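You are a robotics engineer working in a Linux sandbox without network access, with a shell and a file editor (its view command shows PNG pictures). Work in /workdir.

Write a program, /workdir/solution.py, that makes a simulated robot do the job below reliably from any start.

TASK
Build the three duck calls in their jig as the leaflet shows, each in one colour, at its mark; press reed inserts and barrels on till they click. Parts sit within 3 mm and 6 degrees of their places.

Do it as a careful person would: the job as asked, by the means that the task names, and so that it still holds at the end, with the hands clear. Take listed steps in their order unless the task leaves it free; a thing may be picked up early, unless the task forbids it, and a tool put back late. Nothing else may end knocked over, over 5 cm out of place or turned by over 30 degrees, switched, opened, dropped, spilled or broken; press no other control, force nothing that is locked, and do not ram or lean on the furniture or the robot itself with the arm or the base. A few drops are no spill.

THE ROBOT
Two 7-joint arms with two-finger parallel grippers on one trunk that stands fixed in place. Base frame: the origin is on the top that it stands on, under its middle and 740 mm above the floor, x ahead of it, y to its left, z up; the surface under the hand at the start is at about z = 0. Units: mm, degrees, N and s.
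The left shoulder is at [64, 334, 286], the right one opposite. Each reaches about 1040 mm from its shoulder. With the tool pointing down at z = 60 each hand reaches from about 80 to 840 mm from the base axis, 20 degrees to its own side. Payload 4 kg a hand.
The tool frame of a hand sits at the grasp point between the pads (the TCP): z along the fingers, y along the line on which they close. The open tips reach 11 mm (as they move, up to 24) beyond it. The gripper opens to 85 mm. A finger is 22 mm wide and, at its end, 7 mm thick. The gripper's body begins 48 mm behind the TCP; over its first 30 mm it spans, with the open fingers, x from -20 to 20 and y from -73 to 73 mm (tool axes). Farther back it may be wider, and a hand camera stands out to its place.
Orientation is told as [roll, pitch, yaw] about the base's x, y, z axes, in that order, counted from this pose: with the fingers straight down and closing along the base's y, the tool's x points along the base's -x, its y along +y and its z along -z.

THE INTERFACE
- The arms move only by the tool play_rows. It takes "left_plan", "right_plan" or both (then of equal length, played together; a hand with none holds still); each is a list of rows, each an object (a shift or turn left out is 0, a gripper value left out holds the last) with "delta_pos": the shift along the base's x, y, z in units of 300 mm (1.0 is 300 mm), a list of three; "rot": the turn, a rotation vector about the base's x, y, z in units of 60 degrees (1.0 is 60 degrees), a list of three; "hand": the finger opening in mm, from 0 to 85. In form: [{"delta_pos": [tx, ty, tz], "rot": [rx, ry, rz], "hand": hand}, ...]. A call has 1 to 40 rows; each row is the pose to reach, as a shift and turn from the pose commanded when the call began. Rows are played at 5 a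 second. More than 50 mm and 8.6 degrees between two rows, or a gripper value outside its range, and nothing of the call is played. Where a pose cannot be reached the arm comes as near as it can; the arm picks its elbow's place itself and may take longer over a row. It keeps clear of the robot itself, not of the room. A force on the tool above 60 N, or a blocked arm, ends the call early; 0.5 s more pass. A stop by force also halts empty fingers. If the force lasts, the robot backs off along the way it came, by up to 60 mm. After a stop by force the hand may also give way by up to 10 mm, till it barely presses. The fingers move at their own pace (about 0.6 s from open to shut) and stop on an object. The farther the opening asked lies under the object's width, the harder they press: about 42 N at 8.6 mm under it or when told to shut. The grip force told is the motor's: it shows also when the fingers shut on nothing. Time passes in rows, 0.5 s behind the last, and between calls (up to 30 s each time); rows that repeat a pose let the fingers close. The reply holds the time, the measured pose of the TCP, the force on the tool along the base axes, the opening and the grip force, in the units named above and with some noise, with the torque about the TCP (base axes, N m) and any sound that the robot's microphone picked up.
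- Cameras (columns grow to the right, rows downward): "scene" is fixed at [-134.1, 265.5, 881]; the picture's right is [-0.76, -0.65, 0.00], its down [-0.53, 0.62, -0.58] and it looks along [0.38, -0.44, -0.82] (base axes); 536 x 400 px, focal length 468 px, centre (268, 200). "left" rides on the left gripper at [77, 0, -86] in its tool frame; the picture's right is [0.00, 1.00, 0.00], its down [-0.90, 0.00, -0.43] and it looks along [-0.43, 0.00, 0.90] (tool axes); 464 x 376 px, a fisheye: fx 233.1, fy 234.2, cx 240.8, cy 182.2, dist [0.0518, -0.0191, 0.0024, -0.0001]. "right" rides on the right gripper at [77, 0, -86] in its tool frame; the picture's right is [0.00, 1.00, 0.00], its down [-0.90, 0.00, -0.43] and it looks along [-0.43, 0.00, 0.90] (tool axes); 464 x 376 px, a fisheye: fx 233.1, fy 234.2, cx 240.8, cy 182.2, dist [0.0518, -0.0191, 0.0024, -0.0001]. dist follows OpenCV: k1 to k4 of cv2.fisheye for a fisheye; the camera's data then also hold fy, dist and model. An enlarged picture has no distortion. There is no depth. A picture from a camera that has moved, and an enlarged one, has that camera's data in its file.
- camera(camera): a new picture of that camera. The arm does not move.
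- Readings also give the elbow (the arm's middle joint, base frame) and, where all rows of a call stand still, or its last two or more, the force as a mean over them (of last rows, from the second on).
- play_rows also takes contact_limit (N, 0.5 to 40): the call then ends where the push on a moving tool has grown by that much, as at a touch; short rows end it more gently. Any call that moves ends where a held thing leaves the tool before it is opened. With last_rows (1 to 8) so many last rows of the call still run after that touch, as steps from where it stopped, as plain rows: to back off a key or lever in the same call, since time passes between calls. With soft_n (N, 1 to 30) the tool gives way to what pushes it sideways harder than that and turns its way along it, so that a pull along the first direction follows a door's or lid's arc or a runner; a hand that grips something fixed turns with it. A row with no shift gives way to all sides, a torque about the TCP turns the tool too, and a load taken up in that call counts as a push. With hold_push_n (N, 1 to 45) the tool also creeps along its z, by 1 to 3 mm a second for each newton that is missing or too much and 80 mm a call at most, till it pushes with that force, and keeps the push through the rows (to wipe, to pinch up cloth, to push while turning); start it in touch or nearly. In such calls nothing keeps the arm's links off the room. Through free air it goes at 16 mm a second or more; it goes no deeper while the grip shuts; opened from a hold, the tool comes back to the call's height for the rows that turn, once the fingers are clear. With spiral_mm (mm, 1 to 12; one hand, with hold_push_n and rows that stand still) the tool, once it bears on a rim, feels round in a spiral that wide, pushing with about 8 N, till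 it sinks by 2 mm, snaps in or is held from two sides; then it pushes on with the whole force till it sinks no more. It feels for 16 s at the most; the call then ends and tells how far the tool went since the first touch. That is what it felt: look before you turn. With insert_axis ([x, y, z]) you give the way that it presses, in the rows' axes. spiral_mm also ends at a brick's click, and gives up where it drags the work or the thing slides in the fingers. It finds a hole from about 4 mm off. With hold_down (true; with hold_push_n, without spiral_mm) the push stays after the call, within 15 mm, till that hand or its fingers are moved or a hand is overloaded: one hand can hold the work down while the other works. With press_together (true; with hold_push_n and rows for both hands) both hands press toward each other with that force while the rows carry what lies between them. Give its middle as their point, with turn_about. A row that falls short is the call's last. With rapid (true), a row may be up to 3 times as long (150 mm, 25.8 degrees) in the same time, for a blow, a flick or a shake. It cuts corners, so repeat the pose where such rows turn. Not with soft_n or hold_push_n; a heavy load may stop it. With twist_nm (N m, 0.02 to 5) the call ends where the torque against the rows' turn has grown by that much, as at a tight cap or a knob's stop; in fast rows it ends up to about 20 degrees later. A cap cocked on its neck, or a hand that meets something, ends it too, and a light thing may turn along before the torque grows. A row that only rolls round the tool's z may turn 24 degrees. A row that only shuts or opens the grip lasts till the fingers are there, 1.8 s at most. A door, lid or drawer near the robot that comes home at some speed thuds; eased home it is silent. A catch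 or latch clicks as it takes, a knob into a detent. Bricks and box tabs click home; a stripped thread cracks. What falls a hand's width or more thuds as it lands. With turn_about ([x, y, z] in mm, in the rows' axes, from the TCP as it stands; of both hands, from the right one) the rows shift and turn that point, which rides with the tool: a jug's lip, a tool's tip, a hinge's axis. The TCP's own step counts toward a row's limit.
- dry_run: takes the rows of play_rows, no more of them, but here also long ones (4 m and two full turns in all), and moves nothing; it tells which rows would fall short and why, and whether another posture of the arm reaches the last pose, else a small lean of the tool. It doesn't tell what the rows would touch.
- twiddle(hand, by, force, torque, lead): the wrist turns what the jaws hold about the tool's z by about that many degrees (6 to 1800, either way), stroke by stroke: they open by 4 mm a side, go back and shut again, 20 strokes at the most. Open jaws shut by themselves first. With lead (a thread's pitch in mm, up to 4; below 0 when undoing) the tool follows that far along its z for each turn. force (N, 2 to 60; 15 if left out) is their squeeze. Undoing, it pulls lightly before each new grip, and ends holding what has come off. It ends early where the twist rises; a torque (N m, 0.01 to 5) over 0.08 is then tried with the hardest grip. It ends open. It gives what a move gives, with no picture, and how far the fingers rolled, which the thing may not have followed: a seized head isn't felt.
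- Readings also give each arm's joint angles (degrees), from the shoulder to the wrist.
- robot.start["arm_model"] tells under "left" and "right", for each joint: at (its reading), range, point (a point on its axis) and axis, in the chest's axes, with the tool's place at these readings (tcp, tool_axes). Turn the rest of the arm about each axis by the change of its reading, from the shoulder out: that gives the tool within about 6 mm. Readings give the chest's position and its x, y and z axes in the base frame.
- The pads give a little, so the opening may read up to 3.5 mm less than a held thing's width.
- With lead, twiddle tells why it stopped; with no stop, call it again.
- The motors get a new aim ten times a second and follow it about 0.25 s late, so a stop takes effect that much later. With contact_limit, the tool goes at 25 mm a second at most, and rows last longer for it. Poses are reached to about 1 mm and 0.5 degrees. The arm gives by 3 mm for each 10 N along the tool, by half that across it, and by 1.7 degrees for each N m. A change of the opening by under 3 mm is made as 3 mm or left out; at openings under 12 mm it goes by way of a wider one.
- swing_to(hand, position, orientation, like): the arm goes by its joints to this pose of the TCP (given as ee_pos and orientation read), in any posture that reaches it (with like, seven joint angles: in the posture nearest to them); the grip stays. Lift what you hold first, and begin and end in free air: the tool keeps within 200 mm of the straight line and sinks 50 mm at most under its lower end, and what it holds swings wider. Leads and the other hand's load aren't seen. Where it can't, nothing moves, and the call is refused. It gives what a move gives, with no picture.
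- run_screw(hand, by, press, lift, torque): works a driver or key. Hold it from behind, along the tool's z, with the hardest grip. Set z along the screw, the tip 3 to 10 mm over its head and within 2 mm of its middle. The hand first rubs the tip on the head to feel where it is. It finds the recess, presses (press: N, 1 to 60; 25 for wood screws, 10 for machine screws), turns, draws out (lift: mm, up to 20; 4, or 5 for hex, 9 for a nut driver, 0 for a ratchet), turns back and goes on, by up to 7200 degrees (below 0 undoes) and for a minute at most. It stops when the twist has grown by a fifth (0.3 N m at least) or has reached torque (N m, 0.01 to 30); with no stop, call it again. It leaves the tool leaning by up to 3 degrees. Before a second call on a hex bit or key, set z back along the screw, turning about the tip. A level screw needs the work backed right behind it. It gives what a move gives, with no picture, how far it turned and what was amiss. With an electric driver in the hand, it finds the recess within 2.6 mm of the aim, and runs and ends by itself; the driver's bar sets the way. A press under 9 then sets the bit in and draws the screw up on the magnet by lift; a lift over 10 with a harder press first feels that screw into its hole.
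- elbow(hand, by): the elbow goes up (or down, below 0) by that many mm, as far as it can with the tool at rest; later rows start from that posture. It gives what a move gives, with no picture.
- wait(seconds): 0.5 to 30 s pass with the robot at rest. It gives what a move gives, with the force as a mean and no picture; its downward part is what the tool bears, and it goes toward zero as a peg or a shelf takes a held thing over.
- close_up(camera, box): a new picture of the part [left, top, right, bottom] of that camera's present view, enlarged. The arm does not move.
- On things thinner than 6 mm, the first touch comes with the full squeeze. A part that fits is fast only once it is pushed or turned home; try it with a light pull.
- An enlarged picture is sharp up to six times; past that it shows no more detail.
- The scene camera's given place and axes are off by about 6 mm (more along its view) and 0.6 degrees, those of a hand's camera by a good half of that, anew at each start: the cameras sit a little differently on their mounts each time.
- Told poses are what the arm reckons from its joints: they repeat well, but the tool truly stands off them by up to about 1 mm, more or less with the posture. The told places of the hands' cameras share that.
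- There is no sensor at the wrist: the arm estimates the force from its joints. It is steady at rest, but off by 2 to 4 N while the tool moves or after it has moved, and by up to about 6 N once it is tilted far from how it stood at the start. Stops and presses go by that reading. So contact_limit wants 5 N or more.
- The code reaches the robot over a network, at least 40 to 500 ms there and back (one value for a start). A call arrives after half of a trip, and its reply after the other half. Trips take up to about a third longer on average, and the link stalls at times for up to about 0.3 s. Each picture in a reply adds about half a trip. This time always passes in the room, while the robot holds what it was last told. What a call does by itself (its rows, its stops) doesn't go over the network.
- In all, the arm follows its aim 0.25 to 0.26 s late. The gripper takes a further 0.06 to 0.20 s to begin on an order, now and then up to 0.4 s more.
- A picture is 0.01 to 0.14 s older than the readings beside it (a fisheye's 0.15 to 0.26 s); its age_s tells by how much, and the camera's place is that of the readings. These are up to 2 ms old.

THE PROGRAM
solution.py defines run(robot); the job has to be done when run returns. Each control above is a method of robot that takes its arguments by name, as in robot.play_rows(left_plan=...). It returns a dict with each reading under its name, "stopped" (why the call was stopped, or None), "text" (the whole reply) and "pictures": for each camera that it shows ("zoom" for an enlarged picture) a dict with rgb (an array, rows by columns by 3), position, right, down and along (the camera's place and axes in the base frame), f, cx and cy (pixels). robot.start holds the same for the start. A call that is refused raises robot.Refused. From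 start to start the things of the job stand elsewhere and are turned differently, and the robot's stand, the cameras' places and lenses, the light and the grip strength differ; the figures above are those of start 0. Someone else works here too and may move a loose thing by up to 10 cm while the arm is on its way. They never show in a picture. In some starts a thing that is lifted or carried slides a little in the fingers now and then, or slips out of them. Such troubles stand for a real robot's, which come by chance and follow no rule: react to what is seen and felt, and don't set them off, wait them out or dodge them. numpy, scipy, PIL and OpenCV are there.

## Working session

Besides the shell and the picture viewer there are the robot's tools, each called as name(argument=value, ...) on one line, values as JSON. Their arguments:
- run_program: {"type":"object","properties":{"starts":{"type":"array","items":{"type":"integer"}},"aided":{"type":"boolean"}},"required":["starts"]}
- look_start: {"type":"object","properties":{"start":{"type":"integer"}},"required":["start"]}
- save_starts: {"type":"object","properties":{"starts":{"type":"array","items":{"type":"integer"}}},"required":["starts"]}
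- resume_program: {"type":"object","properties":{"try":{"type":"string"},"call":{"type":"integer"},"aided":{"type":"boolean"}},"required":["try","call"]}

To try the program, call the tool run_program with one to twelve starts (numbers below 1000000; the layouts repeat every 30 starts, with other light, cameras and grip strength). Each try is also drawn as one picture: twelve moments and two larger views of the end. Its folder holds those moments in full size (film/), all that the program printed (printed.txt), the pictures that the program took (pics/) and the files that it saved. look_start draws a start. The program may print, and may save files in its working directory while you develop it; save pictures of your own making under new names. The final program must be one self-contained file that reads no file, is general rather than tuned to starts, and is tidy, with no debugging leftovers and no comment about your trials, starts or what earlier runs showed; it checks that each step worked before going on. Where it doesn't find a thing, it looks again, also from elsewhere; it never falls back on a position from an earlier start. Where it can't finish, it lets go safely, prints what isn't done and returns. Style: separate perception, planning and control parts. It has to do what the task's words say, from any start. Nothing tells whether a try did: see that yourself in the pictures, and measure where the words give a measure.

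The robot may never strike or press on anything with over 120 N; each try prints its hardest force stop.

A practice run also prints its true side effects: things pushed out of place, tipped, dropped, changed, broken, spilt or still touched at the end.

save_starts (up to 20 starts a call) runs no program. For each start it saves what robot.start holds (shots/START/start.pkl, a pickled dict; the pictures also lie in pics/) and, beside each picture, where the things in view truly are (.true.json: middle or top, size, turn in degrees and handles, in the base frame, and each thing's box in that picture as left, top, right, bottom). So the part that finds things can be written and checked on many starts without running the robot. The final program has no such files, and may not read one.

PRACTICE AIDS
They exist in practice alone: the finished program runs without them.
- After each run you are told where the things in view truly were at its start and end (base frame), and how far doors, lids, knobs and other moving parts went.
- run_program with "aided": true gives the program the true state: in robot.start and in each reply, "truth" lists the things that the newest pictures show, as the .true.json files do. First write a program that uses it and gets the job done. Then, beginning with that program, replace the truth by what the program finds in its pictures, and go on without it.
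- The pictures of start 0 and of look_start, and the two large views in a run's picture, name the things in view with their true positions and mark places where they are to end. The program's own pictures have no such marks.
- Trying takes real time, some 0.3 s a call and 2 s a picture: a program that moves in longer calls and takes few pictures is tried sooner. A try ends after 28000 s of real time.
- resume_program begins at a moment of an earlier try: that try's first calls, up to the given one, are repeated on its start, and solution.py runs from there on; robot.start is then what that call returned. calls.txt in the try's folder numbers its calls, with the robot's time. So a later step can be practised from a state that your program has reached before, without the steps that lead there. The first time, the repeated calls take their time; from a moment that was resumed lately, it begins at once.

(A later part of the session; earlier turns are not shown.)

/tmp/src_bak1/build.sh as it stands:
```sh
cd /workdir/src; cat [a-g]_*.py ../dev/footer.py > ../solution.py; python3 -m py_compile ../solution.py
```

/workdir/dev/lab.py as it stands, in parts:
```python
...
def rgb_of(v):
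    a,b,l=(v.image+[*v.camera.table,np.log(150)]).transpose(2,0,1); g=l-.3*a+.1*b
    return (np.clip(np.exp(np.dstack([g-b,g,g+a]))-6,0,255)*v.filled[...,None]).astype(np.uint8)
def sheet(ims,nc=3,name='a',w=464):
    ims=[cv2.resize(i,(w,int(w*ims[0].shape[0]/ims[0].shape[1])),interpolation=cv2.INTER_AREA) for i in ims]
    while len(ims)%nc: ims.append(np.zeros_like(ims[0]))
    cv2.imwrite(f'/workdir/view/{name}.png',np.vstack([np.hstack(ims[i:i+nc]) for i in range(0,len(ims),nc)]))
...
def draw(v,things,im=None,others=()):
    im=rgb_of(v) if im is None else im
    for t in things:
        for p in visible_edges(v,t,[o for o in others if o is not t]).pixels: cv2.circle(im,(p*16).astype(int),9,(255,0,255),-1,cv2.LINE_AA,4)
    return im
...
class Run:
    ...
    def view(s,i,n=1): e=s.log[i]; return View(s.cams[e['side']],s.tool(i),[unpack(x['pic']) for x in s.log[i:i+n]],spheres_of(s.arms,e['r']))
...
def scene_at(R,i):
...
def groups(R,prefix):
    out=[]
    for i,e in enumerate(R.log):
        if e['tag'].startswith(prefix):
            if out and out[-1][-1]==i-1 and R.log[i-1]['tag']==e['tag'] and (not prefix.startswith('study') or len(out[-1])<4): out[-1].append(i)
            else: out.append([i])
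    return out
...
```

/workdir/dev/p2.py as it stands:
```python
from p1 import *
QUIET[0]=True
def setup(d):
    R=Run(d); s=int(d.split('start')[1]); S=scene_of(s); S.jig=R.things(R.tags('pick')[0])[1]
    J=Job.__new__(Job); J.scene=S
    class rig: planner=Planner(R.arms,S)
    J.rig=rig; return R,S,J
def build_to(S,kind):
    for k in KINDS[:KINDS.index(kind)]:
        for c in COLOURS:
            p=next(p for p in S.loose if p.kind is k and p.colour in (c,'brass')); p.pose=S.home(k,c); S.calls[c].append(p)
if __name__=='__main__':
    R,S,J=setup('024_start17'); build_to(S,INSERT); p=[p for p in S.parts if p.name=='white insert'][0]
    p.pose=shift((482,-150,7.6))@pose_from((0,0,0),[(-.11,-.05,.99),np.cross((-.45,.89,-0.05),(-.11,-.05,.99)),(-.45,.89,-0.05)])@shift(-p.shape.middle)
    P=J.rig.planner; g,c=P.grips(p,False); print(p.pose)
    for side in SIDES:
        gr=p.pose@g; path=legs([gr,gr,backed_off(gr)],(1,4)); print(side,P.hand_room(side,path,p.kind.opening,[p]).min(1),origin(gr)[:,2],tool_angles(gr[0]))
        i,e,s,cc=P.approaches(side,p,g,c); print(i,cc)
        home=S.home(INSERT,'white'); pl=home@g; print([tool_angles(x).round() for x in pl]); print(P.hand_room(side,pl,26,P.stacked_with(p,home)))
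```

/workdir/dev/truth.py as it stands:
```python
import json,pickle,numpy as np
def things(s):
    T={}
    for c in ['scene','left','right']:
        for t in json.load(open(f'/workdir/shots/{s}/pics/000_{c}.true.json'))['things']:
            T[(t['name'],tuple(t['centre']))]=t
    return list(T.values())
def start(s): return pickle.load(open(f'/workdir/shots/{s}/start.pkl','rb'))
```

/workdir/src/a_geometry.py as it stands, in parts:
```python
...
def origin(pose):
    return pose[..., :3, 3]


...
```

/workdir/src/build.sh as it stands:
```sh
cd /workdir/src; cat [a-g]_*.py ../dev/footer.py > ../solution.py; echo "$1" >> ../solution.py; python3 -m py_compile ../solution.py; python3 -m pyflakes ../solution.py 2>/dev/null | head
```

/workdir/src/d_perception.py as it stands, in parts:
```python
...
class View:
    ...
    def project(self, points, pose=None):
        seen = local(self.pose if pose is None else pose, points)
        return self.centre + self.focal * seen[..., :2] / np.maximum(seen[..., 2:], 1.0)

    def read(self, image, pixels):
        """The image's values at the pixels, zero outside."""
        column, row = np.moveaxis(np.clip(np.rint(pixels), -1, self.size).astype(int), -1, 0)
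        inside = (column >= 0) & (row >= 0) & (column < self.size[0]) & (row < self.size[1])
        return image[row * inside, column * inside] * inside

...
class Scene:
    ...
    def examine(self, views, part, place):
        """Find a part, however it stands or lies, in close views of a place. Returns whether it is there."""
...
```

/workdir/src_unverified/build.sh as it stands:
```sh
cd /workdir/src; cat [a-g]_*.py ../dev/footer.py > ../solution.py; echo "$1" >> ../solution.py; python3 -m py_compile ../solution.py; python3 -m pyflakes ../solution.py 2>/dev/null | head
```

```bash
cd /workdir/src; cat g_job.py
```

```text
# ======================================================================================
# Control: getting about and looking
# ======================================================================================

STATIONS = ((230, 500, -90), (310, 330, 90), (230, 40, 90), (400, 190, -90))
MORE_STATIONS = ((90, 590, -30), (430, 500, -120), (200, 180, 170), (470, 60, 120))
TILES = [(x, y, x + 130, y + 130) for y in (2, 112) for x in (56, 176, 296)]


class Rig:
    """Both arms with their cameras."""

    def __init__(self, robot, scene):
        self.link = Link(robot)
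        self.hands = {side: Hand(side, self.link) for side in SIDES}
        self.arms = {side: ArmModel(side, robot.start) for side in SIDES}
        self.cameras = {side: Camera(side, robot.start) for side in SIDES}
        self.planner = Planner(self.arms, scene)

    def rise(self, hand):
        if origin(hand.pose)[2] < HIGH - 5:
            hand.go(self.arms[hand.side].raised(hand.pose, HIGH), rest=0)

    def swing(self, side, posture):
        """Go to a posture high over the table, in swings short enough to stay near their chords."""
        hand, arm = self.hands[side], self.arms[side]
        if np.linalg.norm(origin(hand.pose) - origin(arm.pose(posture))) < 4 and np.abs(hand.posture - posture).max() < 12:
            return
        self.rise(hand)
        start = hand.posture
        count = int(np.abs(posture - start)[:6].max() / 60) + 1
        for t in np.arange(1, count + 1) / count:
            q = start + t * (posture - start)
            pose = arm.pose(q)
            hand.swing(at_height(pose, max(origin(pose)[2], HIGH)), q)

    def travel(self, side, posture):
        """Bring one arm to a posture, with the other out of its way. Returns its hand."""
        for other in SIDES:
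            if other != side:
                self.swing(other, self.planner.parked[other])
        self.rise(self.hands[side])
        if self.planner.swing_room(side, posture, self.hands[side].posture) < 0:
            self.swing(side, self.planner.parked[side])
        self.swing(side, posture)
        return self.hands[side]

    def park(self):
        for hand in self.hands.values():
            self.rise(hand)
        for side in sorted(SIDES, key=lambda side: -origin(self.hands[side].pose)[1] * self.arms[side].outward):
            self.swing(side, self.planner.parked[side])

    def robot_spheres(self):
        rods = [rod for side in SIDES for rod in self.arms[side].rods(self.hands[side].posture)[:4]]
        centres, radii = rod_spheres([*MAST, *rods])
        for hand in self.hands.values():
            spheres = hand_spheres(hand.opening)
            centres, radii = np.vstack([centres, placed(hand.pose, spheres[:, :3])]), np.r_[radii, spheres[:, 3]]
        return centres, radii

    def look(self, hand, points, tag=""):
        """An enlarged view of the points."""
        camera = self.cameras[hand.side]
        return View(camera, hand.pose, [hand.zoom(camera.box(hand.pose, points))], self.robot_spheres())

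    def survey(self, stations):
        """Wide views of the table from high up, with each hand in turn."""
        views = []
        for side in SIDES:
            outward, camera, shots = self.arms[side].outward, self.cameras[side], []
            for x, y, yaw in stations:
                hand = self.travel(side, self.planner.hover_posture(side, tool_pose((x, y * outward, HIGH), yaw=yaw * outward)))
                hand.set_fingers(85)
                shots.append((hand.pose, [hand.zoom(box) for box in TILES], self.robot_spheres()))
            if camera.table is None:
                camera.learn_table([picture for _, pictures, _ in shots for picture in pictures])
            views += [View(camera, *shot) for shot in shots]
        return views

    def study(self, *regions, sides=SIDES, tag=""):
        """For each region (a set of points), close views from two sides and two heights."""
        place, views = np.vstack(regions).mean(0), [[] for _ in regions]
        options = {side: self.planner.viewpoints(side, place) for side in sides}
        side = min(options, key=lambda side: options[side][0])
        for posture, poses in options[side][1]:
            hand = self.travel(side, posture)
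            for pose in poses:
                hand.go(pose, opening=85, rest=2)
                for seen, points in zip(views, regions):
                    seen.append(self.look(hand, points, tag))
        return views


class Stocktaker:
    """Keeps the scene up to date."""

    def __init__(self, rig, scene):
        self.rig, self.scene = rig, scene
        self.calibrated = False

    def calibrate_cameras(self):
        """View the jig and the shut fingers with each hand, and fit the cameras to that."""
        jig, seen = self.scene.jig, []
        for side, hand in self.rig.hands.items():
            views, = self.rig.study(placed(jig.pose, JIG.corners), sides=[side], tag="jig")
            hand.set_fingers(0)
            fingers = Thing("fingers", FINGER_FACES, hand.pose)
            finger_view = self.rig.look(hand, placed(fingers.pose, FINGER_FACES.corners), "fingers")
            pose = calibrate(self.rig.cameras[side], jig, views, fingers, finger_view)
            if pose is None:
                self.scene.jig = None
                raise Trouble(f"the {side} camera's views of the jig don't agree")
            seen.append(pose)
        mean = blend(*seen, 0.5)
        jig.pose = shift(origin(mean) * (1, 1, 0)) @ turn(Z, heading(mean[:3, 0]))
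        self.calibrated = True

    def examine(self, part, place):
        """Look closely for a part at a place. If it isn't there, it is left without a pose."""
        reach = part.shape.length / 2 + 22
        views, = self.rig.study(place + lattice((-reach, reach), (-reach, reach), (-reach / 3, reach / 3)), tag="study " + part.name)
        part.pose = None
        if views and self.scene.examine(views, part, place):
            self.scene.adopt(part)

    def track_down(self, part, views):
        """Examine a part where it seems to be, and then wherever else the views suggest."""
        if part.pose is not None:
            self.examine(part, part.middle)
        if part.pose is None:
            for place in self.scene.likely_places(views, part):
                self.examine(part, place)
                if part.pose is not None:
                    break

    def take_stock(self, doubted=()):
        """Find everything anew, with a close look at the doubted parts; look from more places for what doesn't show."""
        scene, views = self.scene, []
        for stations in (STATIONS, MORE_STATIONS):
            views += self.rig.survey(stations)
            scene.find_leaflet(views)
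            if scene.leaflet and not scene.jig:
                scene.find_jig(views)
            if not scene.jig:
                continue
            scene.find_parts(views)
            if not self.calibrated:
                self.calibrate_cameras()
                scene.find_parts(views)
            if scene.block and any(part.kind is INSERT for part in scene.loose):
                scene.read_block(*self.rig.study(placed(scene.block.pose, BLOCK.corners * (1, 1, 3.7)), tag="block"))
            for part in scene.loose:
                if part.pose is None or part in doubted:
                    self.track_down(part, views)
            if all(part.pose is not None for part in scene.parts):
                return
        if not scene.jig:
            raise Trouble("the jig or the leaflet wasn't found")

    def check(self, kind):
        """Measure the calls' top parts of one kind. Returns those that aren't home after all."""
        parts = [call[-1] for call in self.scene.calls.values() if call and call[-1].kind is kind]
        regions = [placed(part.pose, kind.shape.middle + 1.4 * (kind.shape.corners - kind.shape.middle)) for part in parts]
        for part, views in zip(parts, self.rig.study(*regions, tag="check") if parts else []):
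            self.scene.verify(views, part)
        return [part for part in parts if part in self.scene.loose]


# ======================================================================================
# Control: handling one part
# ======================================================================================

HOVER = 45.0
TOUCH = 9.0
SEATING = 15.0
PRESS = 40.0
FEELING = (((0, 0),),  # where to try after each look: along the pads, and across them
           ((0, 0), (1.6, 0), (-1.6, 0)),
           ((0, 0), (3.2, 0), (-3.2, 0), (0, 1.6), (0, -1.6), (4.8, 0), (-4.8, 0), (2, 1.6), (-2, 1.6), (2, -1.6), (-2, -1.6)))


class Errand:
    """One hand takes one part along a plan."""

    def __init__(self, rig, scene, part, plan):
        self.rig, self.scene, self.part, self.plan = rig, scene, part, plan
        self.kind, self.hand = part.kind, rig.hands[plan.side]
        self.held = None      # the part's pose in the tool frame
        self.taken_at = None  # the tool's pose at the grasp
        self.backed = True    # the part stands on something, so the fingers may open
        self.touched = False  # a touch has told how high it is

    @property
    def pose(self):
        return self.hand.pose @ self.held

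    @property
    def rest(self):
        """How far above home the part is."""
        return origin(self.pose)[2] - self.kind.home

    @property
    def holding(self):
        return abs(self.hand.opening - self.plan.hold.width) < 2.5

    def tool_for(self, pose):
        return pose @ inverse(self.held)

    def require_hold(self):
        if not self.holding:
            raise Trouble(f"the {self.part.name} isn't between the fingers")

    def perform(self, action):
        """Go to the part and act on it. Whatever happens, the hand ends empty and clear of it."""
        self.rig.travel(self.plan.side, self.plan.posture)
        self.locate()
        try:
            action(self)
        except Trouble:
            if not self.backed and self.holding:
                self.put_back()
            raise
        finally:
            self.let_go()

    def locate(self):
        """Hover over the part and look at it till the hand stands right."""
        part = self.part
        for _ in range(3):
            before = part.pose
            self.hand.go(backed_off(part.pose @ self.plan.grip), opening=self.plan.hold.opening, rest=2)
            points = placed(part.pose, part.shape.corners)
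            view = self.rig.look(self.hand, np.vstack([points + (9, 9, 0), points - (9, 9, 0)]), "pick")
            if not self.scene.find_near(view, part) or np.linalg.norm(rotvec_between(before, part.pose)) > 20:
                break
            if np.linalg.norm(origin(part.pose) - origin(before)) < 6:
                return
        raise Trouble(f"the {part.name} isn't where it was")

    def feel_towards(self, tool):
        """Move with care. The force reading is rough, so only a second stop counts as a touch."""
        for _ in range(2):
            if not self.hand.move(tool, step=10, contact_limit=8)["stopped"] or np.linalg.norm(origin(self.hand.pose - tool)) < 2:
                return
            note("stopped short", origin(self.hand.pose - tool), self.hand.push)
        raise Trouble(f"the fingers met something on the way to the {self.part.name}")

    def grasp(self):
        hand, part = self.hand, self.part
        grasp = part.pose @ self.plan.grip
        hand.tare()
        for stage in (backed_off(grasp, 45), backed_off(grasp, 8), grasp):
            self.feel_towards(stage)
        hand.set_fingers(self.plan.hold.width + 4)
        hand.set_fingers(0)
        note("grip", hand.opening, origin(hand.pose) - origin(grasp), hand.push)
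        self.require_hold()
        part.pose = shift(-hand.pose[:3, 1] * local(hand.pose, part.middle)[1]) @ part.pose
        self.held, self.taken_at = inverse(hand.pose) @ part.pose, hand.pose

    def carry(self):
        hand, route = self.hand, self.plan.route
        self.backed = False
        hand.go(shift(25 * Z) @ hand.pose, step=10, rest=0)
        hand.go(at_height(hand.pose, origin(route[0])[2]), *route[1:], step=28, rest=0)
        self.require_hold()

    def set_down(self, tool):
        """Lower the tool from above till the part touches down. It should at this pose, but may hang lower."""
        self.hand.move(at_height(tool, origin(self.hand.pose)[2]), shift(80 * Z) @ tool, step=15)
        self.hand.tare()
        for _ in range(2):
            self.hand.move(shift(-4 * Z) @ tool, step=3, contact_limit=6)
        note("set down", origin(self.hand.pose - tool), self.hand.push)
        self.backed = True

    def put_back(self):
        hand, route = self.hand, self.plan.route
        nearest = np.argmin(np.linalg.norm(origin(route - hand.pose), axis=1) + np.linalg.norm(rotvec_between(route, hand.pose), axis=1))
        hand.move(at_height(hand.pose, origin(route[0])[2]), *route[nearest::-1], step=28)
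        self.set_down(self.taken_at)

    def let_go(self):
        hand = self.hand
        for _ in range(4):
            if np.linalg.norm(hand.push) < 5 or not self.holding:
                break
            hand.nudge(hand.push * (GIVE / 2, GIVE / 2, GIVE) * 0.9)
        hand.set_fingers(max(self.plan.hold.opening, min(hand.opening + 8, 85)))
        hand.go(backed_off(hand.pose), step=15, rest=2)

    def sight(self):
        """From above the goal, see how the part sits in the hand. Returns the goal as this hand sees it."""
        hand, part, goal = self.hand, self.part, self.plan.goal
        hand.go(self.tool_for(at_height(goal, self.kind.entry + HOVER)), step=15, rest=2)
        self.require_hold()
        part.pose = self.pose
        ring = circle(origin(goal) * (1, 1, 0) + 22 * Z, 50, 8)[0]
        view = self.rig.look(hand, np.vstack([placed(part.pose, part.shape.corners), ring]), "hover")
        seen = fit_held(view, part, hand.pose, hand.opening, self.touched)
        if seen is None:
            raise Trouble(f"the {part.name} has turned in the fingers")
        self.held = inverse(hand.pose) @ seen
        return self.scene.seen_goal(view, goal)

    def lower(self, goal):
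        """Lower the part into its call, as far as it goes without pressing."""
        hand, kind = self.hand, self.kind
        hand.go(self.tool_for(at_height(goal, kind.entry + 15)), step=12)
        for height in (9, 3):
            hand.nudge(origin(at_height(goal, kind.entry + height) - self.pose) * (0.6, 0.6, 1))
        hand.tare()
        way = (origin(goal - self.pose) + kind.tight * Z) * (0.5, 0.5, 1)
        hand.move(shift(way) @ hand.pose, step=3, contact_limit=7)
        note("lowered", origin(self.pose - goal), hand.push)

    def press(self, depth):
        """Push the part down till it clicks or stops, at most till it is depth above home."""
        hand, kind, link = self.hand, self.kind, self.rig.link
        link.clicked = False
        for _ in range(50):
            limit = PRESS if kind.clicks and self.rest < kind.tight else TOUCH
            if hand.push[2] > (SEATING if link.clicked else limit) or self.rest < depth or not self.holding:
                break
            hand.nudge(-2 * Z)
        self.part.pressed |= link.clicked or hand.push[2] > PRESS
        note("pressed", origin(self.pose - self.plan.goal), hand.push, link.clicked)
        self.require_hold()
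        self.backed = link.clicked or self.rest < max(kind.tight - 3, 3.5, depth + 3)

    def heed_touch(self):
        """The ledge that the part stands on tells how far it has slid in the fingers."""
        foot = origin(self.pose)[2]
        slid = min((foot - ledge for ledge in self.kind.ledges), key=lambda slid: abs(slid - 1))
        self.touched = -6 < slid < 12
        if self.touched:
            self.held = inverse(self.hand.pose) @ shift(-slid * Z) @ self.pose

    def put_on(self, depth=-8.0):
        """Carry the part to its call and put it on; where it meets a rim, look again and feel around."""
        if self.held is None:
            self.grasp()
        self.carry()
        for offsets in FEELING:
            goal = self.sight()
            for offset in offsets:
                self.lower(shift(level_axes(self.hand.pose)[:3, :2] @ offset) @ goal)
                self.press(depth)
                if self.backed:
                    return
            self.heed_touch()
        raise Trouble(f"the {self.part.name} doesn't go on")

    def stand_on(self):
        """Put the part on only till it stands in its call."""
        self.put_on(self.kind.tight - 1)

    def press_home(self):
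        """Turn a part that stands in its call to face the right way, and press it home."""
        self.grasp()
        foot = origin(self.pose)
        turned = [*(self.plan.route[1:] @ self.held), self.plan.goal]
        self.hand.go(*(self.tool_for(moved_to(pose, foot)) for pose in turned))
        self.hand.tare()
        self.press(-8.0)
        if not self.backed:
            self.put_on()

    def lay_down(self):
        self.grasp()
        self.carry()
        self.set_down(self.tool_for(self.plan.goal))

    def stroke(self):
        hand, touch = self.hand, self.part.pose @ self.plan.grip
        hand.go(backed_off(touch, 20), shift(8 * Z) @ touch, step=12)
        hand.tare()
        if not hand.move(shift(-6 * Z) @ touch, step=2, contact_limit=5)["stopped"]:
            raise Trouble(f"the {self.part.name} isn't under the fingertips")
        hand.nudge(-1.5 * Z)
        note("roll", origin(hand.pose - touch), hand.push)
        hand.move(shift(origin(self.plan.route[1] - self.plan.route[0])) @ hand.pose, step=3, rest=2)
        note("rolled", origin(hand.pose - touch), hand.push)
        hand.go(shift(10 * Z) @ hand.pose, step=3)


# ======================================================================================
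# Control: the job
# ======================================================================================

STEPS = 10    # errands for one part, before the other calls get their turn
TROUBLES = 3  # the same for errands that go wrong in a row
ROUNDS = 4


class Job:
    def __init__(self, robot):
        self.scene = Scene()
        self.rig = Rig(robot, self.scene)
        self.stocktaker = Stocktaker(self.rig, self.scene)
        self.up_to_date = False
        self.doubted = []

    def waiting(self, kind):
        """The colours of the calls whose next part is of this kind."""
        return [colour for colour, call in self.scene.calls.items() if len(call) == KINDS.index(kind)]

    def candidates(self, kind, colour):
        """The loose parts that can go on a call next, the nearest first."""
        parts = [part for part in self.scene.loose if part.kind is kind and part.colour in (colour, "brass") and part.pose is not None]
        return sorted(parts, key=lambda part: np.linalg.norm(part.middle - origin(self.scene.home(kind, colour))))

    def options(self, part, colour, variety, stuck):
        """Errands that bring a part nearer to its place: a plan or None, and what is done.

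        The most direct comes first, unless the job is stuck there.
        """
        planner, kind, home = self.rig.planner, part.kind, self.scene.home(part.kind, colour)
        goals = home[None] if kind.keyed and part.upright else home @ turn(Z, np.arange(0, 360, 30.0))
        if kind.clicks and self.scene.place_of(part):
            yield from ((planner.transfer(part, goals, awkward, variety), Errand.press_home) for awkward in (False, True))
            return
        action = Errand.stand_on if kind.keyed and not part.upright else Errand.put_on
        direct = planner.transfer(part, goals, False, variety), action
        if not stuck:
            yield direct
        if not (part.upright and part.kind is INSERT):
            yield planner.detour(part, goals, variety), Errand.lay_down
        yield direct
        if part.lying:
            yield planner.way_out(part, goals), Errand.stroke
        yield planner.transfer(part, goals, True, variety), action

    def advance(self, kind, colour, variety, stuck):
        """Bring a call's next part home, or nearer to it. Returns whether there was a way."""
        options = ((part, *option) for part in self.candidates(kind, colour) for option in self.options(part, colour, variety, stuck))
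        part, plan, action = next((option for option in options if option[1]), (None,) * 3)
        if plan is None:
            note("TROUBLE no way", kind.name, colour, len(self.candidates(kind, colour)))
            return False
        self.doubted = [other for other in self.scene.loose if other.name == part.name]
        note("==", part.name, plan.side, plan.cost, action.__name__, tool_angles(part.pose @ plan.grip), tool_angles(plan.goal @ plan.grip))
        errand = Errand(self.rig, self.scene, part, plan)
        errand.perform(action)
        part.pose = plan.goal
        if action in (Errand.put_on, Errand.press_home):
            if self.scene.shows(self.rig.look(errand.hand, placed(part.pose, part.shape.corners * 1.3), "done"), part):
                self.scene.adopt(part)
            if part in self.scene.loose:
                raise Trouble(f"the {part.name} isn't home")
        else:
            self.stocktaker.examine(part, part.middle)
            if part.pose is None:
                raise Trouble(f"the {part.name} isn't where it was left")
        return True

    def build(self, kind, colour, patience):
        """Give a call its next part; after any trouble, take stock and try again."""
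        troubles = 0
        for _ in range(STEPS):
            try:
                if not self.up_to_date:
                    self.stocktaker.take_stock(self.doubted)
                    self.up_to_date = True
                if colour not in self.waiting(kind) or troubles == TROUBLES:
                    return
                if not self.advance(kind, colour, variety=2.0 * (troubles + patience), stuck=troubles == TROUBLES - 1):
                    return
                troubles = 0
            except Trouble as trouble:
                print(f"{colour} call: {trouble}")
                note("TROUBLE", self.rig.link.readings["clock"], trouble)
                self.up_to_date, troubles = False, troubles + 1
                if troubles > TROUBLES:
                    return

    def stage(self, kind):
        """One step of the leaflet, for all the calls that are ready for it."""
        for patience in range(ROUNDS):
            for colour in self.waiting(kind):
                self.build(kind, colour, patience)
            try:
                self.doubted = self.stocktaker.check(kind)
                if not self.waiting(kind):
                    return
            except Trouble as trouble:
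                print(f"Checking the {kind.name}s: {trouble}")
            note("TROUBLE check", [p.name for p in self.doubted])
            self.up_to_date = False

    def work(self):
        try:
            self.rig.park()
            for kind in KINDS:
                self.stage(kind)
            self.rig.park()
        except Trouble as trouble:
            print(trouble)
        for colour, call in self.scene.calls.items():
            if len(call) < len(KINDS):
                print(f"Not done: the {colour} call lacks its {', '.join(kind.name for kind in KINDS[len(call):])}.")


def run(robot):
    Job(robot).work()
```

```bash
cd /workdir/dev; cat p4.py; cat mkresume.py; cat lab.py | head -80; ls ../runs | tail -20
```

```text
from p2 import *
JIGS={int(k):v for k,v in json.load(open('/workdir/dev/jigs.json')).items()}; JIGS[8]=[358,-65,0]; JIGS[0]=[358,-115,0]; JIGS[1]=[309,-165,0]; JIGS[12]=[358,-115,0]
def world(s):
    S=scene_of(s); x,y,h=JIGS[s]; S.jig=Thing('jig',JIG,shift((x,y,0))@turn(Z,h)); st=start(s)
    J=Job.__new__(Job); J.scene=S
    class rig: planner=Planner({h:ArmModel(h,st) for h in SIDES},S)
    J.rig=rig; return S,J
def chain(J,p,c):
    s=''
    for _ in range(8):
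        plan,dl=next((o for o in J.options(p,c,0,False) if o[0]),(None,None))
        if plan is None: return s+f' **FAIL {p.name}{p.middle.round()}{heading(axis_of(p.pose)):.0f}**'
        s+=f"{'' if dl is Errand.put_on else dl.__name__[:3]}{plan.side[0].upper()}{plan.cost:.0f}"; p.pose=plan.goal
        if dl in (Errand.put_on,Errand.press_home): return s
        s+='>'
    return s+'**LOOP**'
if __name__=='__main__':
  mode=sys.argv[1]; rng=np.random.default_rng(int(sys.argv[2]))
  for s in map(int,sys.argv[3:]):
    if s not in JIGS: continue
    S,J=world(s); out=[]; t0=time.time()
    for k in KINDS:
        for c in COLOURS:
            P=J.candidates(k,c)
            if not P: out.append('none'); continue
            p=P[0]
            if mode!='plain' and not (mode=='move' and k is INSERT):
              for _ in range(500):
                if mode=='move': a=rng.uniform(0,360); pose=shift(rng.uniform(50,100)*np.array([np.cos(a),np.sin(a),0]))@p.pose
                else:
                    m=p.middle*(1,1,0); m=m+rng.uniform()*(origin(S.home(k,c))*(1,1,0)-m)+rng.normal(size=3)*(60,60,0)
                    pose=shift(m)@turn(Z,rng.uniform(0,360))@stances(k,True)[0]@turn(Z,rng.uniform(0,360))
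                H=placed(pose,k.shape.hull); gap=min(t.distance(H).min() for t in S.around(p))
                if gap>(8 if mode=='move' else 0) and min(np.hypot(H[:,0]-60,abs(H[:,1])-335).min(),np.hypot(H[:,0],H[:,1]).min())>(58 if mode=='move' else 48): p.pose=pose; break
            out.append(chain(J,p,c)); p.pose=S.home(k,c); S.calls[c].append(p)
    print(s,*out,f'{time.time()-t0:.0f}s',flush=True)
"""mkresume.py RUN PIC: dev solution.py that continues the job with the scene logged at that picture"""
exec(open('/workdir/dev/lab.py').read())
import base64,zlib,subprocess
R=Run(sys.argv[1]); i=int(sys.argv[2]); e=R.log[i]
st={k:v for k,v in R.start.items() if k not in ('truth','text')}
st['pictures']={k:{**p,'rgb':np.zeros_like(p['rgb'])} for k,p in st['pictures'].items()}
blob=base64.b85encode(zlib.compress(pickle.dumps((st,{k:e[k] for k in ('things','parts','calls','sockets')},{h:(c.table,c.correction) for h,c in R.cams.items()})))).decode()
subprocess.run(['sh','/workdir/src/build.sh',sys.argv[3] if len(sys.argv)>3 else ''])
open('/workdir/solution.py','a').write(f'''
import base64, zlib
ST, E, CAMS = pickle.loads(zlib.decompress(base64.b85decode({blob!r})))
def _run(robot):
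    class P:
        start = ST; Refused = robot.Refused
        def __getattr__(s, k): return getattr(robot, k)
    J = Job(P()); S = J.scene; J.rig.link.call('wait', seconds=0.5)
    for h, c in J.rig.cameras.items(): c.table, c.correction = CAMS[h]
    T = dict(E['things']); S.leaflet = Thing('leaflet', LEAFLET, T['leaflet'], berth=8); S.jig = Thing('jig', JIG, T['jig']); S.sockets = E['sockets']
    for p, (pose, pr) in zip(S.parts, E['parts']): p.pose, p.pressed = pose, pr
    S.calls = {{c: [S.parts[k] for k in v] for c, v in E['calls'].items()}}; J.stocktaker.calibrated = True
    J.rig.park()
    for kind in KINDS:
        if J.waiting(kind): J.stage(kind)
    J.rig.park(); print({{c: len(v) for c, v in S.calls.items()}})
def run(robot):
    global RANDOM
    RANDOM = np.random.default_rng(1)
    try: _run(robot)
    except Exception: note(traceback.format_exc()); print(traceback.format_exc()[-200:])
    pickle.dump((ST, LOG), open('log.pkl', 'wb'))
''')
import sys,time,glob,pickle,json; sys.path.insert(0,'/workdir/dev')
from truth import *
exec(''.join(open(f).read() for f in sorted(glob.glob('/workdir/src/[a-g]_*.py'))))
np.set_printoptions(precision=2,suppress=True,linewidth=170)
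_s=open('/workdir/dev/plantest.py').read(); exec(_s[_s.index('def truthworld'):_s.index("if __name__")])
def truth_of(s):
    s%=30; return truthworld({(t['name'],tuple(t['centre'])):t for u in (s,s+30) if u<50 for t in things(u)}.values())
def unpack(p): p=dict(p); p['rgb']=cv2.imdecode(p['rgb'],1); return p
def rgb_of(v):
    a,b,l=(v.image+[*v.camera.table,np.log(150)]).transpose(2,0,1); g=l-.3*a+.1*b
    return (np.clip(np.exp(np.dstack([g-b,g,g+a]))-6,0,255)*v.filled[...,None]).astype(np.uint8)
def sheet(ims,nc=3,name='a',w=464):
    ims=[cv2.resize(i,(w,int(w*ims[0].shape[0]/ims[0].shape[1])),interpolation=cv2.INTER_AREA) for i in ims]
    while len(ims)%nc: ims.append(np.zeros_like(ims[0]))
    cv2.imwrite(f'/workdir/view/{name}.png',np.vstack([np.hstack(ims[i:i+nc]) for i in range(0,len(ims),nc)]))
def spheres_of(arms,r):
    C,R=rod_spheres([*MAST,*(rod for h in SIDES for rod in arms[h].rods(np.array(r[h+'_joint angles']))[:4])])
    for h in SIDES:
        S=hand_spheres(r[h+'_grip_width']); C=np.vstack([C,placed(tool_pose(r[h+'_ee_pos'],*r[h+'_orientation']),S[:,:3])]); R=np.r_[R,S[:,3]]
    return C,R
def load_survey(run):
    st,out=pickle.load(open(run+'/survey.pkl','rb')); cams={h:Camera(h,st) for h in SIDES}; arms={h:ArmModel(h,st) for h in SIDES}
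    for h in SIDES: cams[h].learn_table([unpack(p) for k,p,r in out if k==h])
    return [View(cams[out[i][0]],[unpack(p) for k,p,r in out[i:i+6]],spheres_of(arms,out[i][2])) for i in range(0,48,6)],cams
def draw(v,things,im=None,others=()):
    im=rgb_of(v) if im is None else im
    for t in things:
        for p in visible_edges(v,t,[o for o in others if o is not t]).pixels: cv2.circle(im,(p*16).astype(int),9,(255,0,255),-1,cv2.LINE_AA,4)
    return im
def note(*a): print(*[round(float(v), 2) if isinstance(v, (float, np.floating)) else v for v in a])
class Run:
    def __init__(s,d):
        s.start,s.log=pickle.load(open(glob.glob(f'/workdir/runs/{d}*')[0]+'/log.pkl','rb')); s.arms={h:ArmModel(h,s.start) for h in SIDES}; s.cams={h:Camera(h,s.start) for h in SIDES}
        for e in s.log:
            if 'table' in e: s.cams[e['side']].table=e['table']; s.cams[e['side']].correction=e['corr']
    def tags(s,tag): return [i for i,e in enumerate(s.log) if e['tag']==tag]
    def view(s,i,n=1): e=s.log[i]; return View(s.cams[e['side']],s.tool(i),[unpack(x['pic']) for x in s.log[i:i+n]],spheres_of(s.arms,e['r']))
    def survey(s,first=0): return [s.view(i,6) for i in range(first,first+48,6)]
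    def tool(s,i): e=s.log[i]; return tool_pose(e['r'][e['side']+'_ee_pos'],*e['r'][e['side']+'_orientation'])
    def rgb(s,i): return unpack(s.log[i]['pic'])['rgb'][:,:,::-1].copy()
    def things(s,i):
        sh={'leaflet':LEAFLET,'jig':JIG,'block':BLOCK,**{k.name:k.shape for k in KINDS}}; kk={k.name:k for k in KINDS}
        return [Thing(n,sh[n.split()[-1]],p,kk.get(n.split()[-1]),n.split()[0]) for n,p in s.log[i]['things']]
QUIET=[False]
def note(*a):
    if not QUIET[0]: print(*[round(float(v), 2) if isinstance(v, (float, np.floating)) else v for v in a])
def gray(m): return cv2.cvtColor(m,cv2.COLOR_GRAY2BGR)
def survey_run(d,first=0):
    R=Run(d)
    for h in SIDES:
        if R.cams[h].table is None: R.cams[h].learn_table([unpack(e['pic']) for e in R.log[:48] if e['side']==h])
    return R
def recal(R):
    out={}
    for i in R.tags('fingers'):
        side=R.log[i]['side']; idx=[k for k in R.tags('jig') if R.log[k]['side']==side][:4]
        if not idx or side in out: continue
        R.cams[side].correction=np.eye(4); jig=[t for t in R.things(idx[0]) if t.name=='jig'][0]
        out[side]=calibrate(R.cams[side],jig,[R.view(k) for k in idx],Thing('f',FINGER_FACES,R.tool(i)),R.view(i))
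    return out
def scene_at(R,i):
    e=R.log[i]; S=Scene(); S.sockets=e['sockets']
    for t in R.things(i):
        if t.name=='leaflet': S.leaflet=t; t.berth=8
        if t.name=='jig': S.jig=t
        if t.name=='reed block': S.block=t
    for p,(pose,pr) in zip(S.parts,e['parts']): p.pose,p.pressed=pose,pr
    S.calls={c:[S.parts[k] for k in v] for c,v in e['calls'].items()}
    return S
def groups(R,prefix):
    out=[]
    for i,e in enumerate(R.log):
        if e['tag'].startswith(prefix):
            if out and out[-1][-1]==i-1 and R.log[i-1]['tag']==e['tag'] and (not prefix.startswith('study') or len(out[-1])<4): out[-1].append(i)
            else: out.append([i])
    return out
def first_plan(J,k,c):
    return next(((p,*o) for p in J.candidates(k,c) for o in J.options(p,c,0,False) if o[0]),(None,)*3)
034_start63
034_start64
034_start65
034_start66
034_start67
034_start68
034_start75
035_start70
035_start72
035_start78
035_start80
035_start81
035_start82
035_start83
035_start85
035_start86
035_start87
035_start88
035_start89
036_start75
```

```bash
cd /workdir/dev; cat > t40.py <<'E'
exec(open('/workdir/dev/lab.py').read())
R=Run('036_start75')
print({h:(c.table,origin(c.correction)) for h,c in R.cams.items()}, len(R.log))
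print([(i,e['tag'],e['side'][0]) for i,e in enumerate(R.log) if e['tag']!='tile'][-30:])
E
python3 t40.py; tail -5 ../runs/036_start75/calls.txt; sed -n 1350,1358p ../runs/036_start75/calls.txt | cut -c1-150; timeout 500 python3 p4.py plain 0 2 5 9 13 17 21
```

```text
{'left': (array([0.25, 0.47], dtype=float32), array([-1.43, -2.36,  4.32])), 'right': (array([0.25, 0.44], dtype=float32), array([-0.11,  1.11, -1.68]))} 604
[(478, 'check', 'l'), (479, 'check', 'l'), (528, 'study green barrel', 'l'), (529, 'study green barrel', 'l'), (530, 'study green barrel', 'l'), (531, 'study green barrel', 'l'), (532, 'study green barrel', 'l'), (533, 'study green barrel', 'l'), (534, 'study green barrel', 'l'), (535, 'study green barrel', 'l'), (536, 'study green barrel', 'l'), (537, 'study green barrel', 'l'), (538, 'study green barrel', 'l'), (539, 'study green barrel', 'l'), (588, 'study green barrel', 'l'), (589, 'study green barrel', 'l'), (590, 'study green barrel', 'l'), (591, 'study green barrel', 'l'), (592, 'study green barrel', 'l'), (593, 'study green barrel', 'l'), (594, 'study green barrel', 'l'), (595, 'study green barrel', 'l'), (596, 'check', 'l'), (597, 'check', 'l'), (598, 'check', 'l'), (599, 'check', 'l'), (600, 'check', 'l'), (601, 'check', 'l'), (602, 'check', 'l'), (603, 'check', 'l')]
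2300 4396.6 s close_up
2301 4397.1 s close_up
2302 4399.8 s play_rows
2303 4403.3 s swing_to
2304 4406.7 s swing_to
1350 2616.1 s play_rows
1351 2619.1 s play_rows
1352 2620.4 s play_rows
1353 2621.8 s play_rows
1354 2623.0 s play_rows
1355 2625.0 s play_rows
1356 2627.2 s play_rows
1357 2629.1 s swing_to
1358 2631.5 s play_rows
2 R0 L0 L0 R2 R2 L5 L4 L4 L2 R2 layR2>R2 R3 17s
5 R0 R0 R0 R1 L2 L2 R4 L4 L2 L3 strR-6>L11 R6 7s
9 L0 R0 R4 R2 L5 L4 R4 R5 R5 layR1>L1 R5 layR1>R2 21s
13 R0 R0 L0 R1 L4 R11 L4 R4 R4 R9 L6 R6 7s
17 L2 L4 L0 R2 R2 R1 R5 L4 L3 L2 layL4>R2 R4 15s
21 L1 R1 R2 R2 L1 L2 L4 L4 L2 L4 layR10>R2 R6 10s
```

```bash
cd /workdir; python3 dev/mkresume.py 036_start75 161; ls -la solution.py
```

```text
-rw-r--r-- 1 agent agent 118500 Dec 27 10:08 solution.py
```

resume_program(try="036_start75", call=1356)

```text
start 75: the program ran to its end; ended at 3335 s after 337 calls; force stops 0; side effects: none; picture: runs/037_start75/film.png
truly, at the start (base frame, mm): orange call bell middle [236.0, -30.0, 37.0], turned 58.0 degrees; brass band middle [266.0, 103.0, 7.0], turned 180.0 degrees; green call bell middle [484.0, -92.0, 37.0], turned -36.0 degrees; brass band middle [387.0, -270.0, 7.0], turned 65.0 degrees; white call bell middle [93.0, 236.0, 37.0], turned -130.0 degrees; brass band middle [250.0, -147.0, 7.0], turned -104.0 degrees; orange reed insert middle [441.0, 173.0, 39.0], turned -96.0 degrees; orange call barrel middle [488.0, -203.0, 16.0], turned -104.0 degrees; green reed insert middle [446.0, 220.0, 39.0], turned -96.0 degrees; green call barrel middle [163.0, -71.0, 16.0], turned 74.0 degrees; white reed insert middle [451.0, 268.0, 39.0], turned -96.0 degrees; white call barrel middle [433.0, -437.0, 16.0], turned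 123.0 degrees; duck call set leaflet middle [634.0, -14.0, 133.0], turned -89.0 degrees; reed block middle [446.0, 220.0, 10.0], turned -96.0 degrees
truly, at the end (base frame, mm): orange call bell middle [358.0, 71.0, 45.0], turned 58.0 degrees; brass band middle [357.0, 71.0, 63.0], turned 178.0 degrees; green call bell middle [357.0, -15.0, 45.0], turned -54.0 degrees; brass band middle [357.0, -100.0, 63.0], turned 65.0 degrees; white call bell middle [357.0, -100.0, 45.0], turned 46.0 degrees; brass band middle [357.0, -15.0, 63.0], turned -105.0 degrees; orange call barrel middle [358.0, 70.0, 105.0], turned -180.0 degrees; green reed insert middle [357.0, -15.0, 95.0], turned -91.0 degrees; green call barrel middle [357.0, -15.0, 105.0], turned -6.0 degrees; white reed insert middle [357.0, -100.0, 95.0], turned -91.0 degrees; white call barrel middle [358.0, -100.0, 105.0], turned 129.0 degrees
{'orange': 4, 'green': 4, 'white': 4}
```

```bash
cd /workdir; grep -E "==|TROUBLE|examine|swing|heard|set down" runs/037_start75/notes.txt | cut -c1-220 | head -40
```

```text
examine green barrel [0.81 0.51 0.43 0.41] [0.76 0.7  0.55 0.88 0.7  0.72] 0.86 (array([218.76,  -4.42,  41.21]), array([ 0.01, -0.  , -1.  ]), array([0.99, 0.13, 0.01]))
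examine green barrel [] [0.42 0.36 0.35 0.3  0.35 0.26] 0.43 (array([352.  , -12.04, 106.07]), array([ 0.07, -0.09, -0.99]), array([1.  , 0.01, 0.07]))
examine green barrel [0.23 0.23 0.21 0.17] [0.3  0.3  0.3  0.34 0.25 0.3 ] 0.33 (array([ 702.63, -637.5 ,   40.57]), array([0.08, 0.27, 0.96]), array([ 0.97,  0.19, -0.13]))
examine green barrel [0.81 0.5  0.41 0.31] [0.84 0.8  0.38 0.94 0.76 0.4 ] 0.95 (array([219.38,  -4.38,  41.24]), array([ 0.02,  0.  , -1.  ]), array([0.99, 0.17, 0.02]))
== green barrel right 4.86 lay_down [ -0.   -35.   -50.36] [  0.  53. -60.]
  heard 3092.1 None stopped in row 8 (right hand): the held thing left the tool; the commanded pose is now the measured one
set down [ 0.15  0.13 -2.27] [0.3 0.2 3.9]
examine green barrel [0.64 0.4  0.36 0.3 ] [1.19 0.64 0.48 1.18 0.62 0.53] 1.24 (array([255.01, 446.1 ,  14.31]), array([-0.34,  0.94, -0.03]), array([ 0.01, -0.03, -1.  ]))
== green barrel left 3.6 put_on [  0.    47.   109.71] [  0.   -45.    -0.02]
swing 0.58 0.58 1.14
  heard 3197.6 snap None
== white barrel right 8.08 put_on [ -0.    27.   -50.28] [  0.   -65.   119.94]
swing 0.56 0.64 4.08
  heard 3273.9 snap None
```

View /workdir/runs/037_start75/film.png

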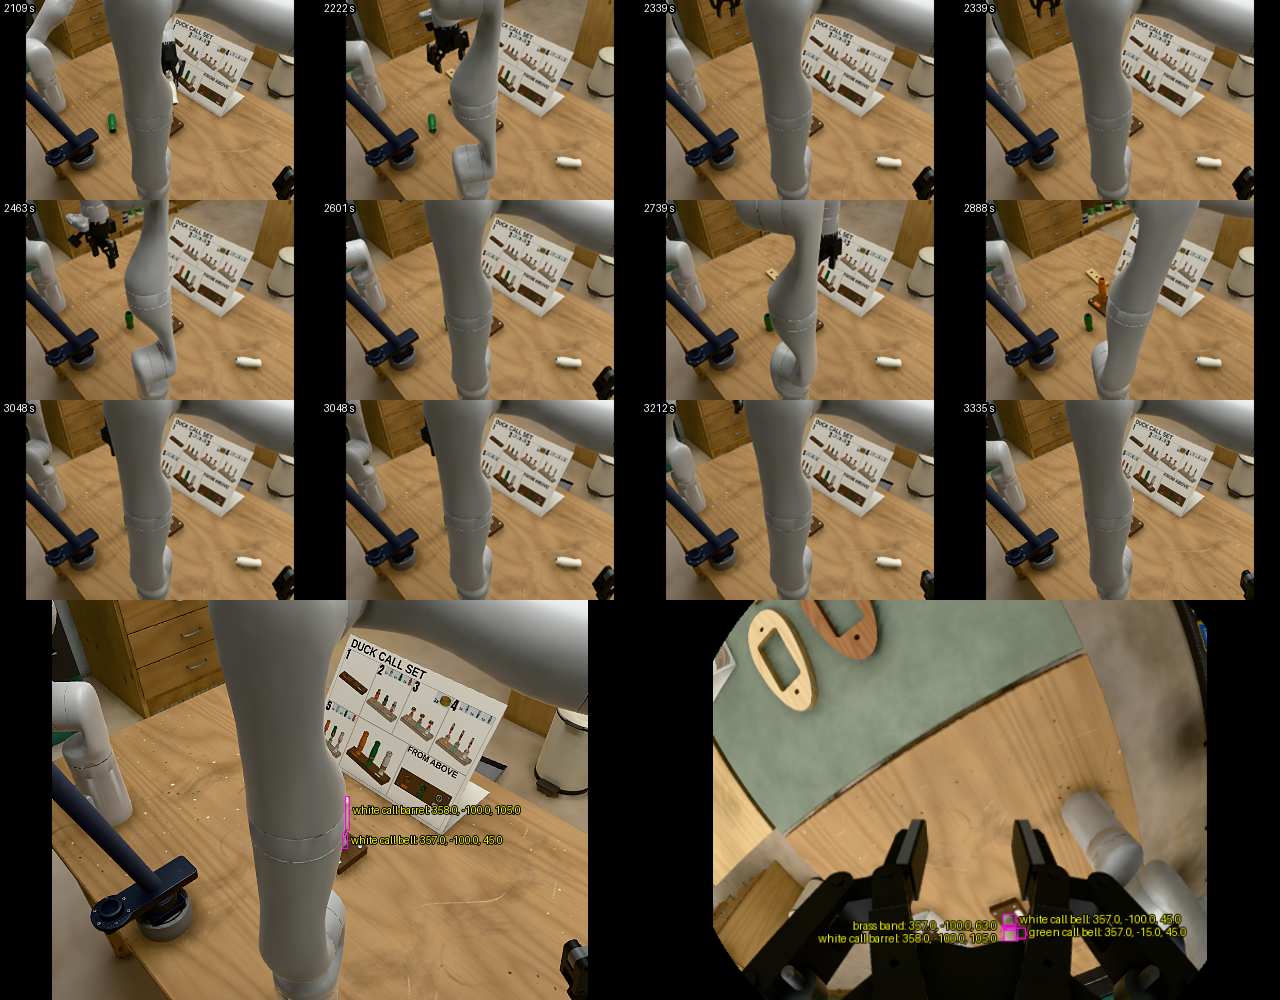

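```bash
cd /workdir/dev; cat > t41.py <<'E'
exec(open('/workdir/dev/lab.py').read())
R=Run('037_start75'); G=groups(R,'study green'); print(G)
ims=[]
for g in (G[0],G[3]):
    S=scene_at(R,g[0]); p=[p for p in S.parts if p.name=='green barrel'][0]; views=[R.view(i) for i in g]; p.pose=None
    SURE=0.5
    S.examine(views,p,np.array([219,-4,40.]))
    for v in views:
        c=v.project(p.middle); h=int(70*v.focal/np.linalg.norm(origin(v.pose)-p.middle))
        im=rgb_of(v); im2=draw(v,[p],im.copy())
        crop=lambda im: cv2.getRectSubPix(im,(2*h,2*h),tuple(c))
        ims+= [crop(im),crop(im2)]
sheet(ims,4,w=330)
E
python3 t41.py
```

```text
[[48, 49, 50, 51], [52, 53, 54, 55], [56, 57, 58, 59], [108, 109, 110, 111], [113, 114, 115, 116]]
examine green barrel [0.81 0.51 0.41 0.3 ] [0.84 0.69 0.35 0.77 0.69 0.35] 0.87 (array([218.55,  -4.34,  40.84]), array([-0., -0., -1.]), array([ 0.99,  0.16, -0.  ]))
examine green barrel [0.81 0.5  0.41 0.31] [0.83 0.78 0.38 0.83 0.8  0.42] 0.8 (array([218.68,  -4.25,  40.4 ]), array([ 0.01,  0.  , -1.  ]), array([ 0.99, -0.15,  0.01]))
```

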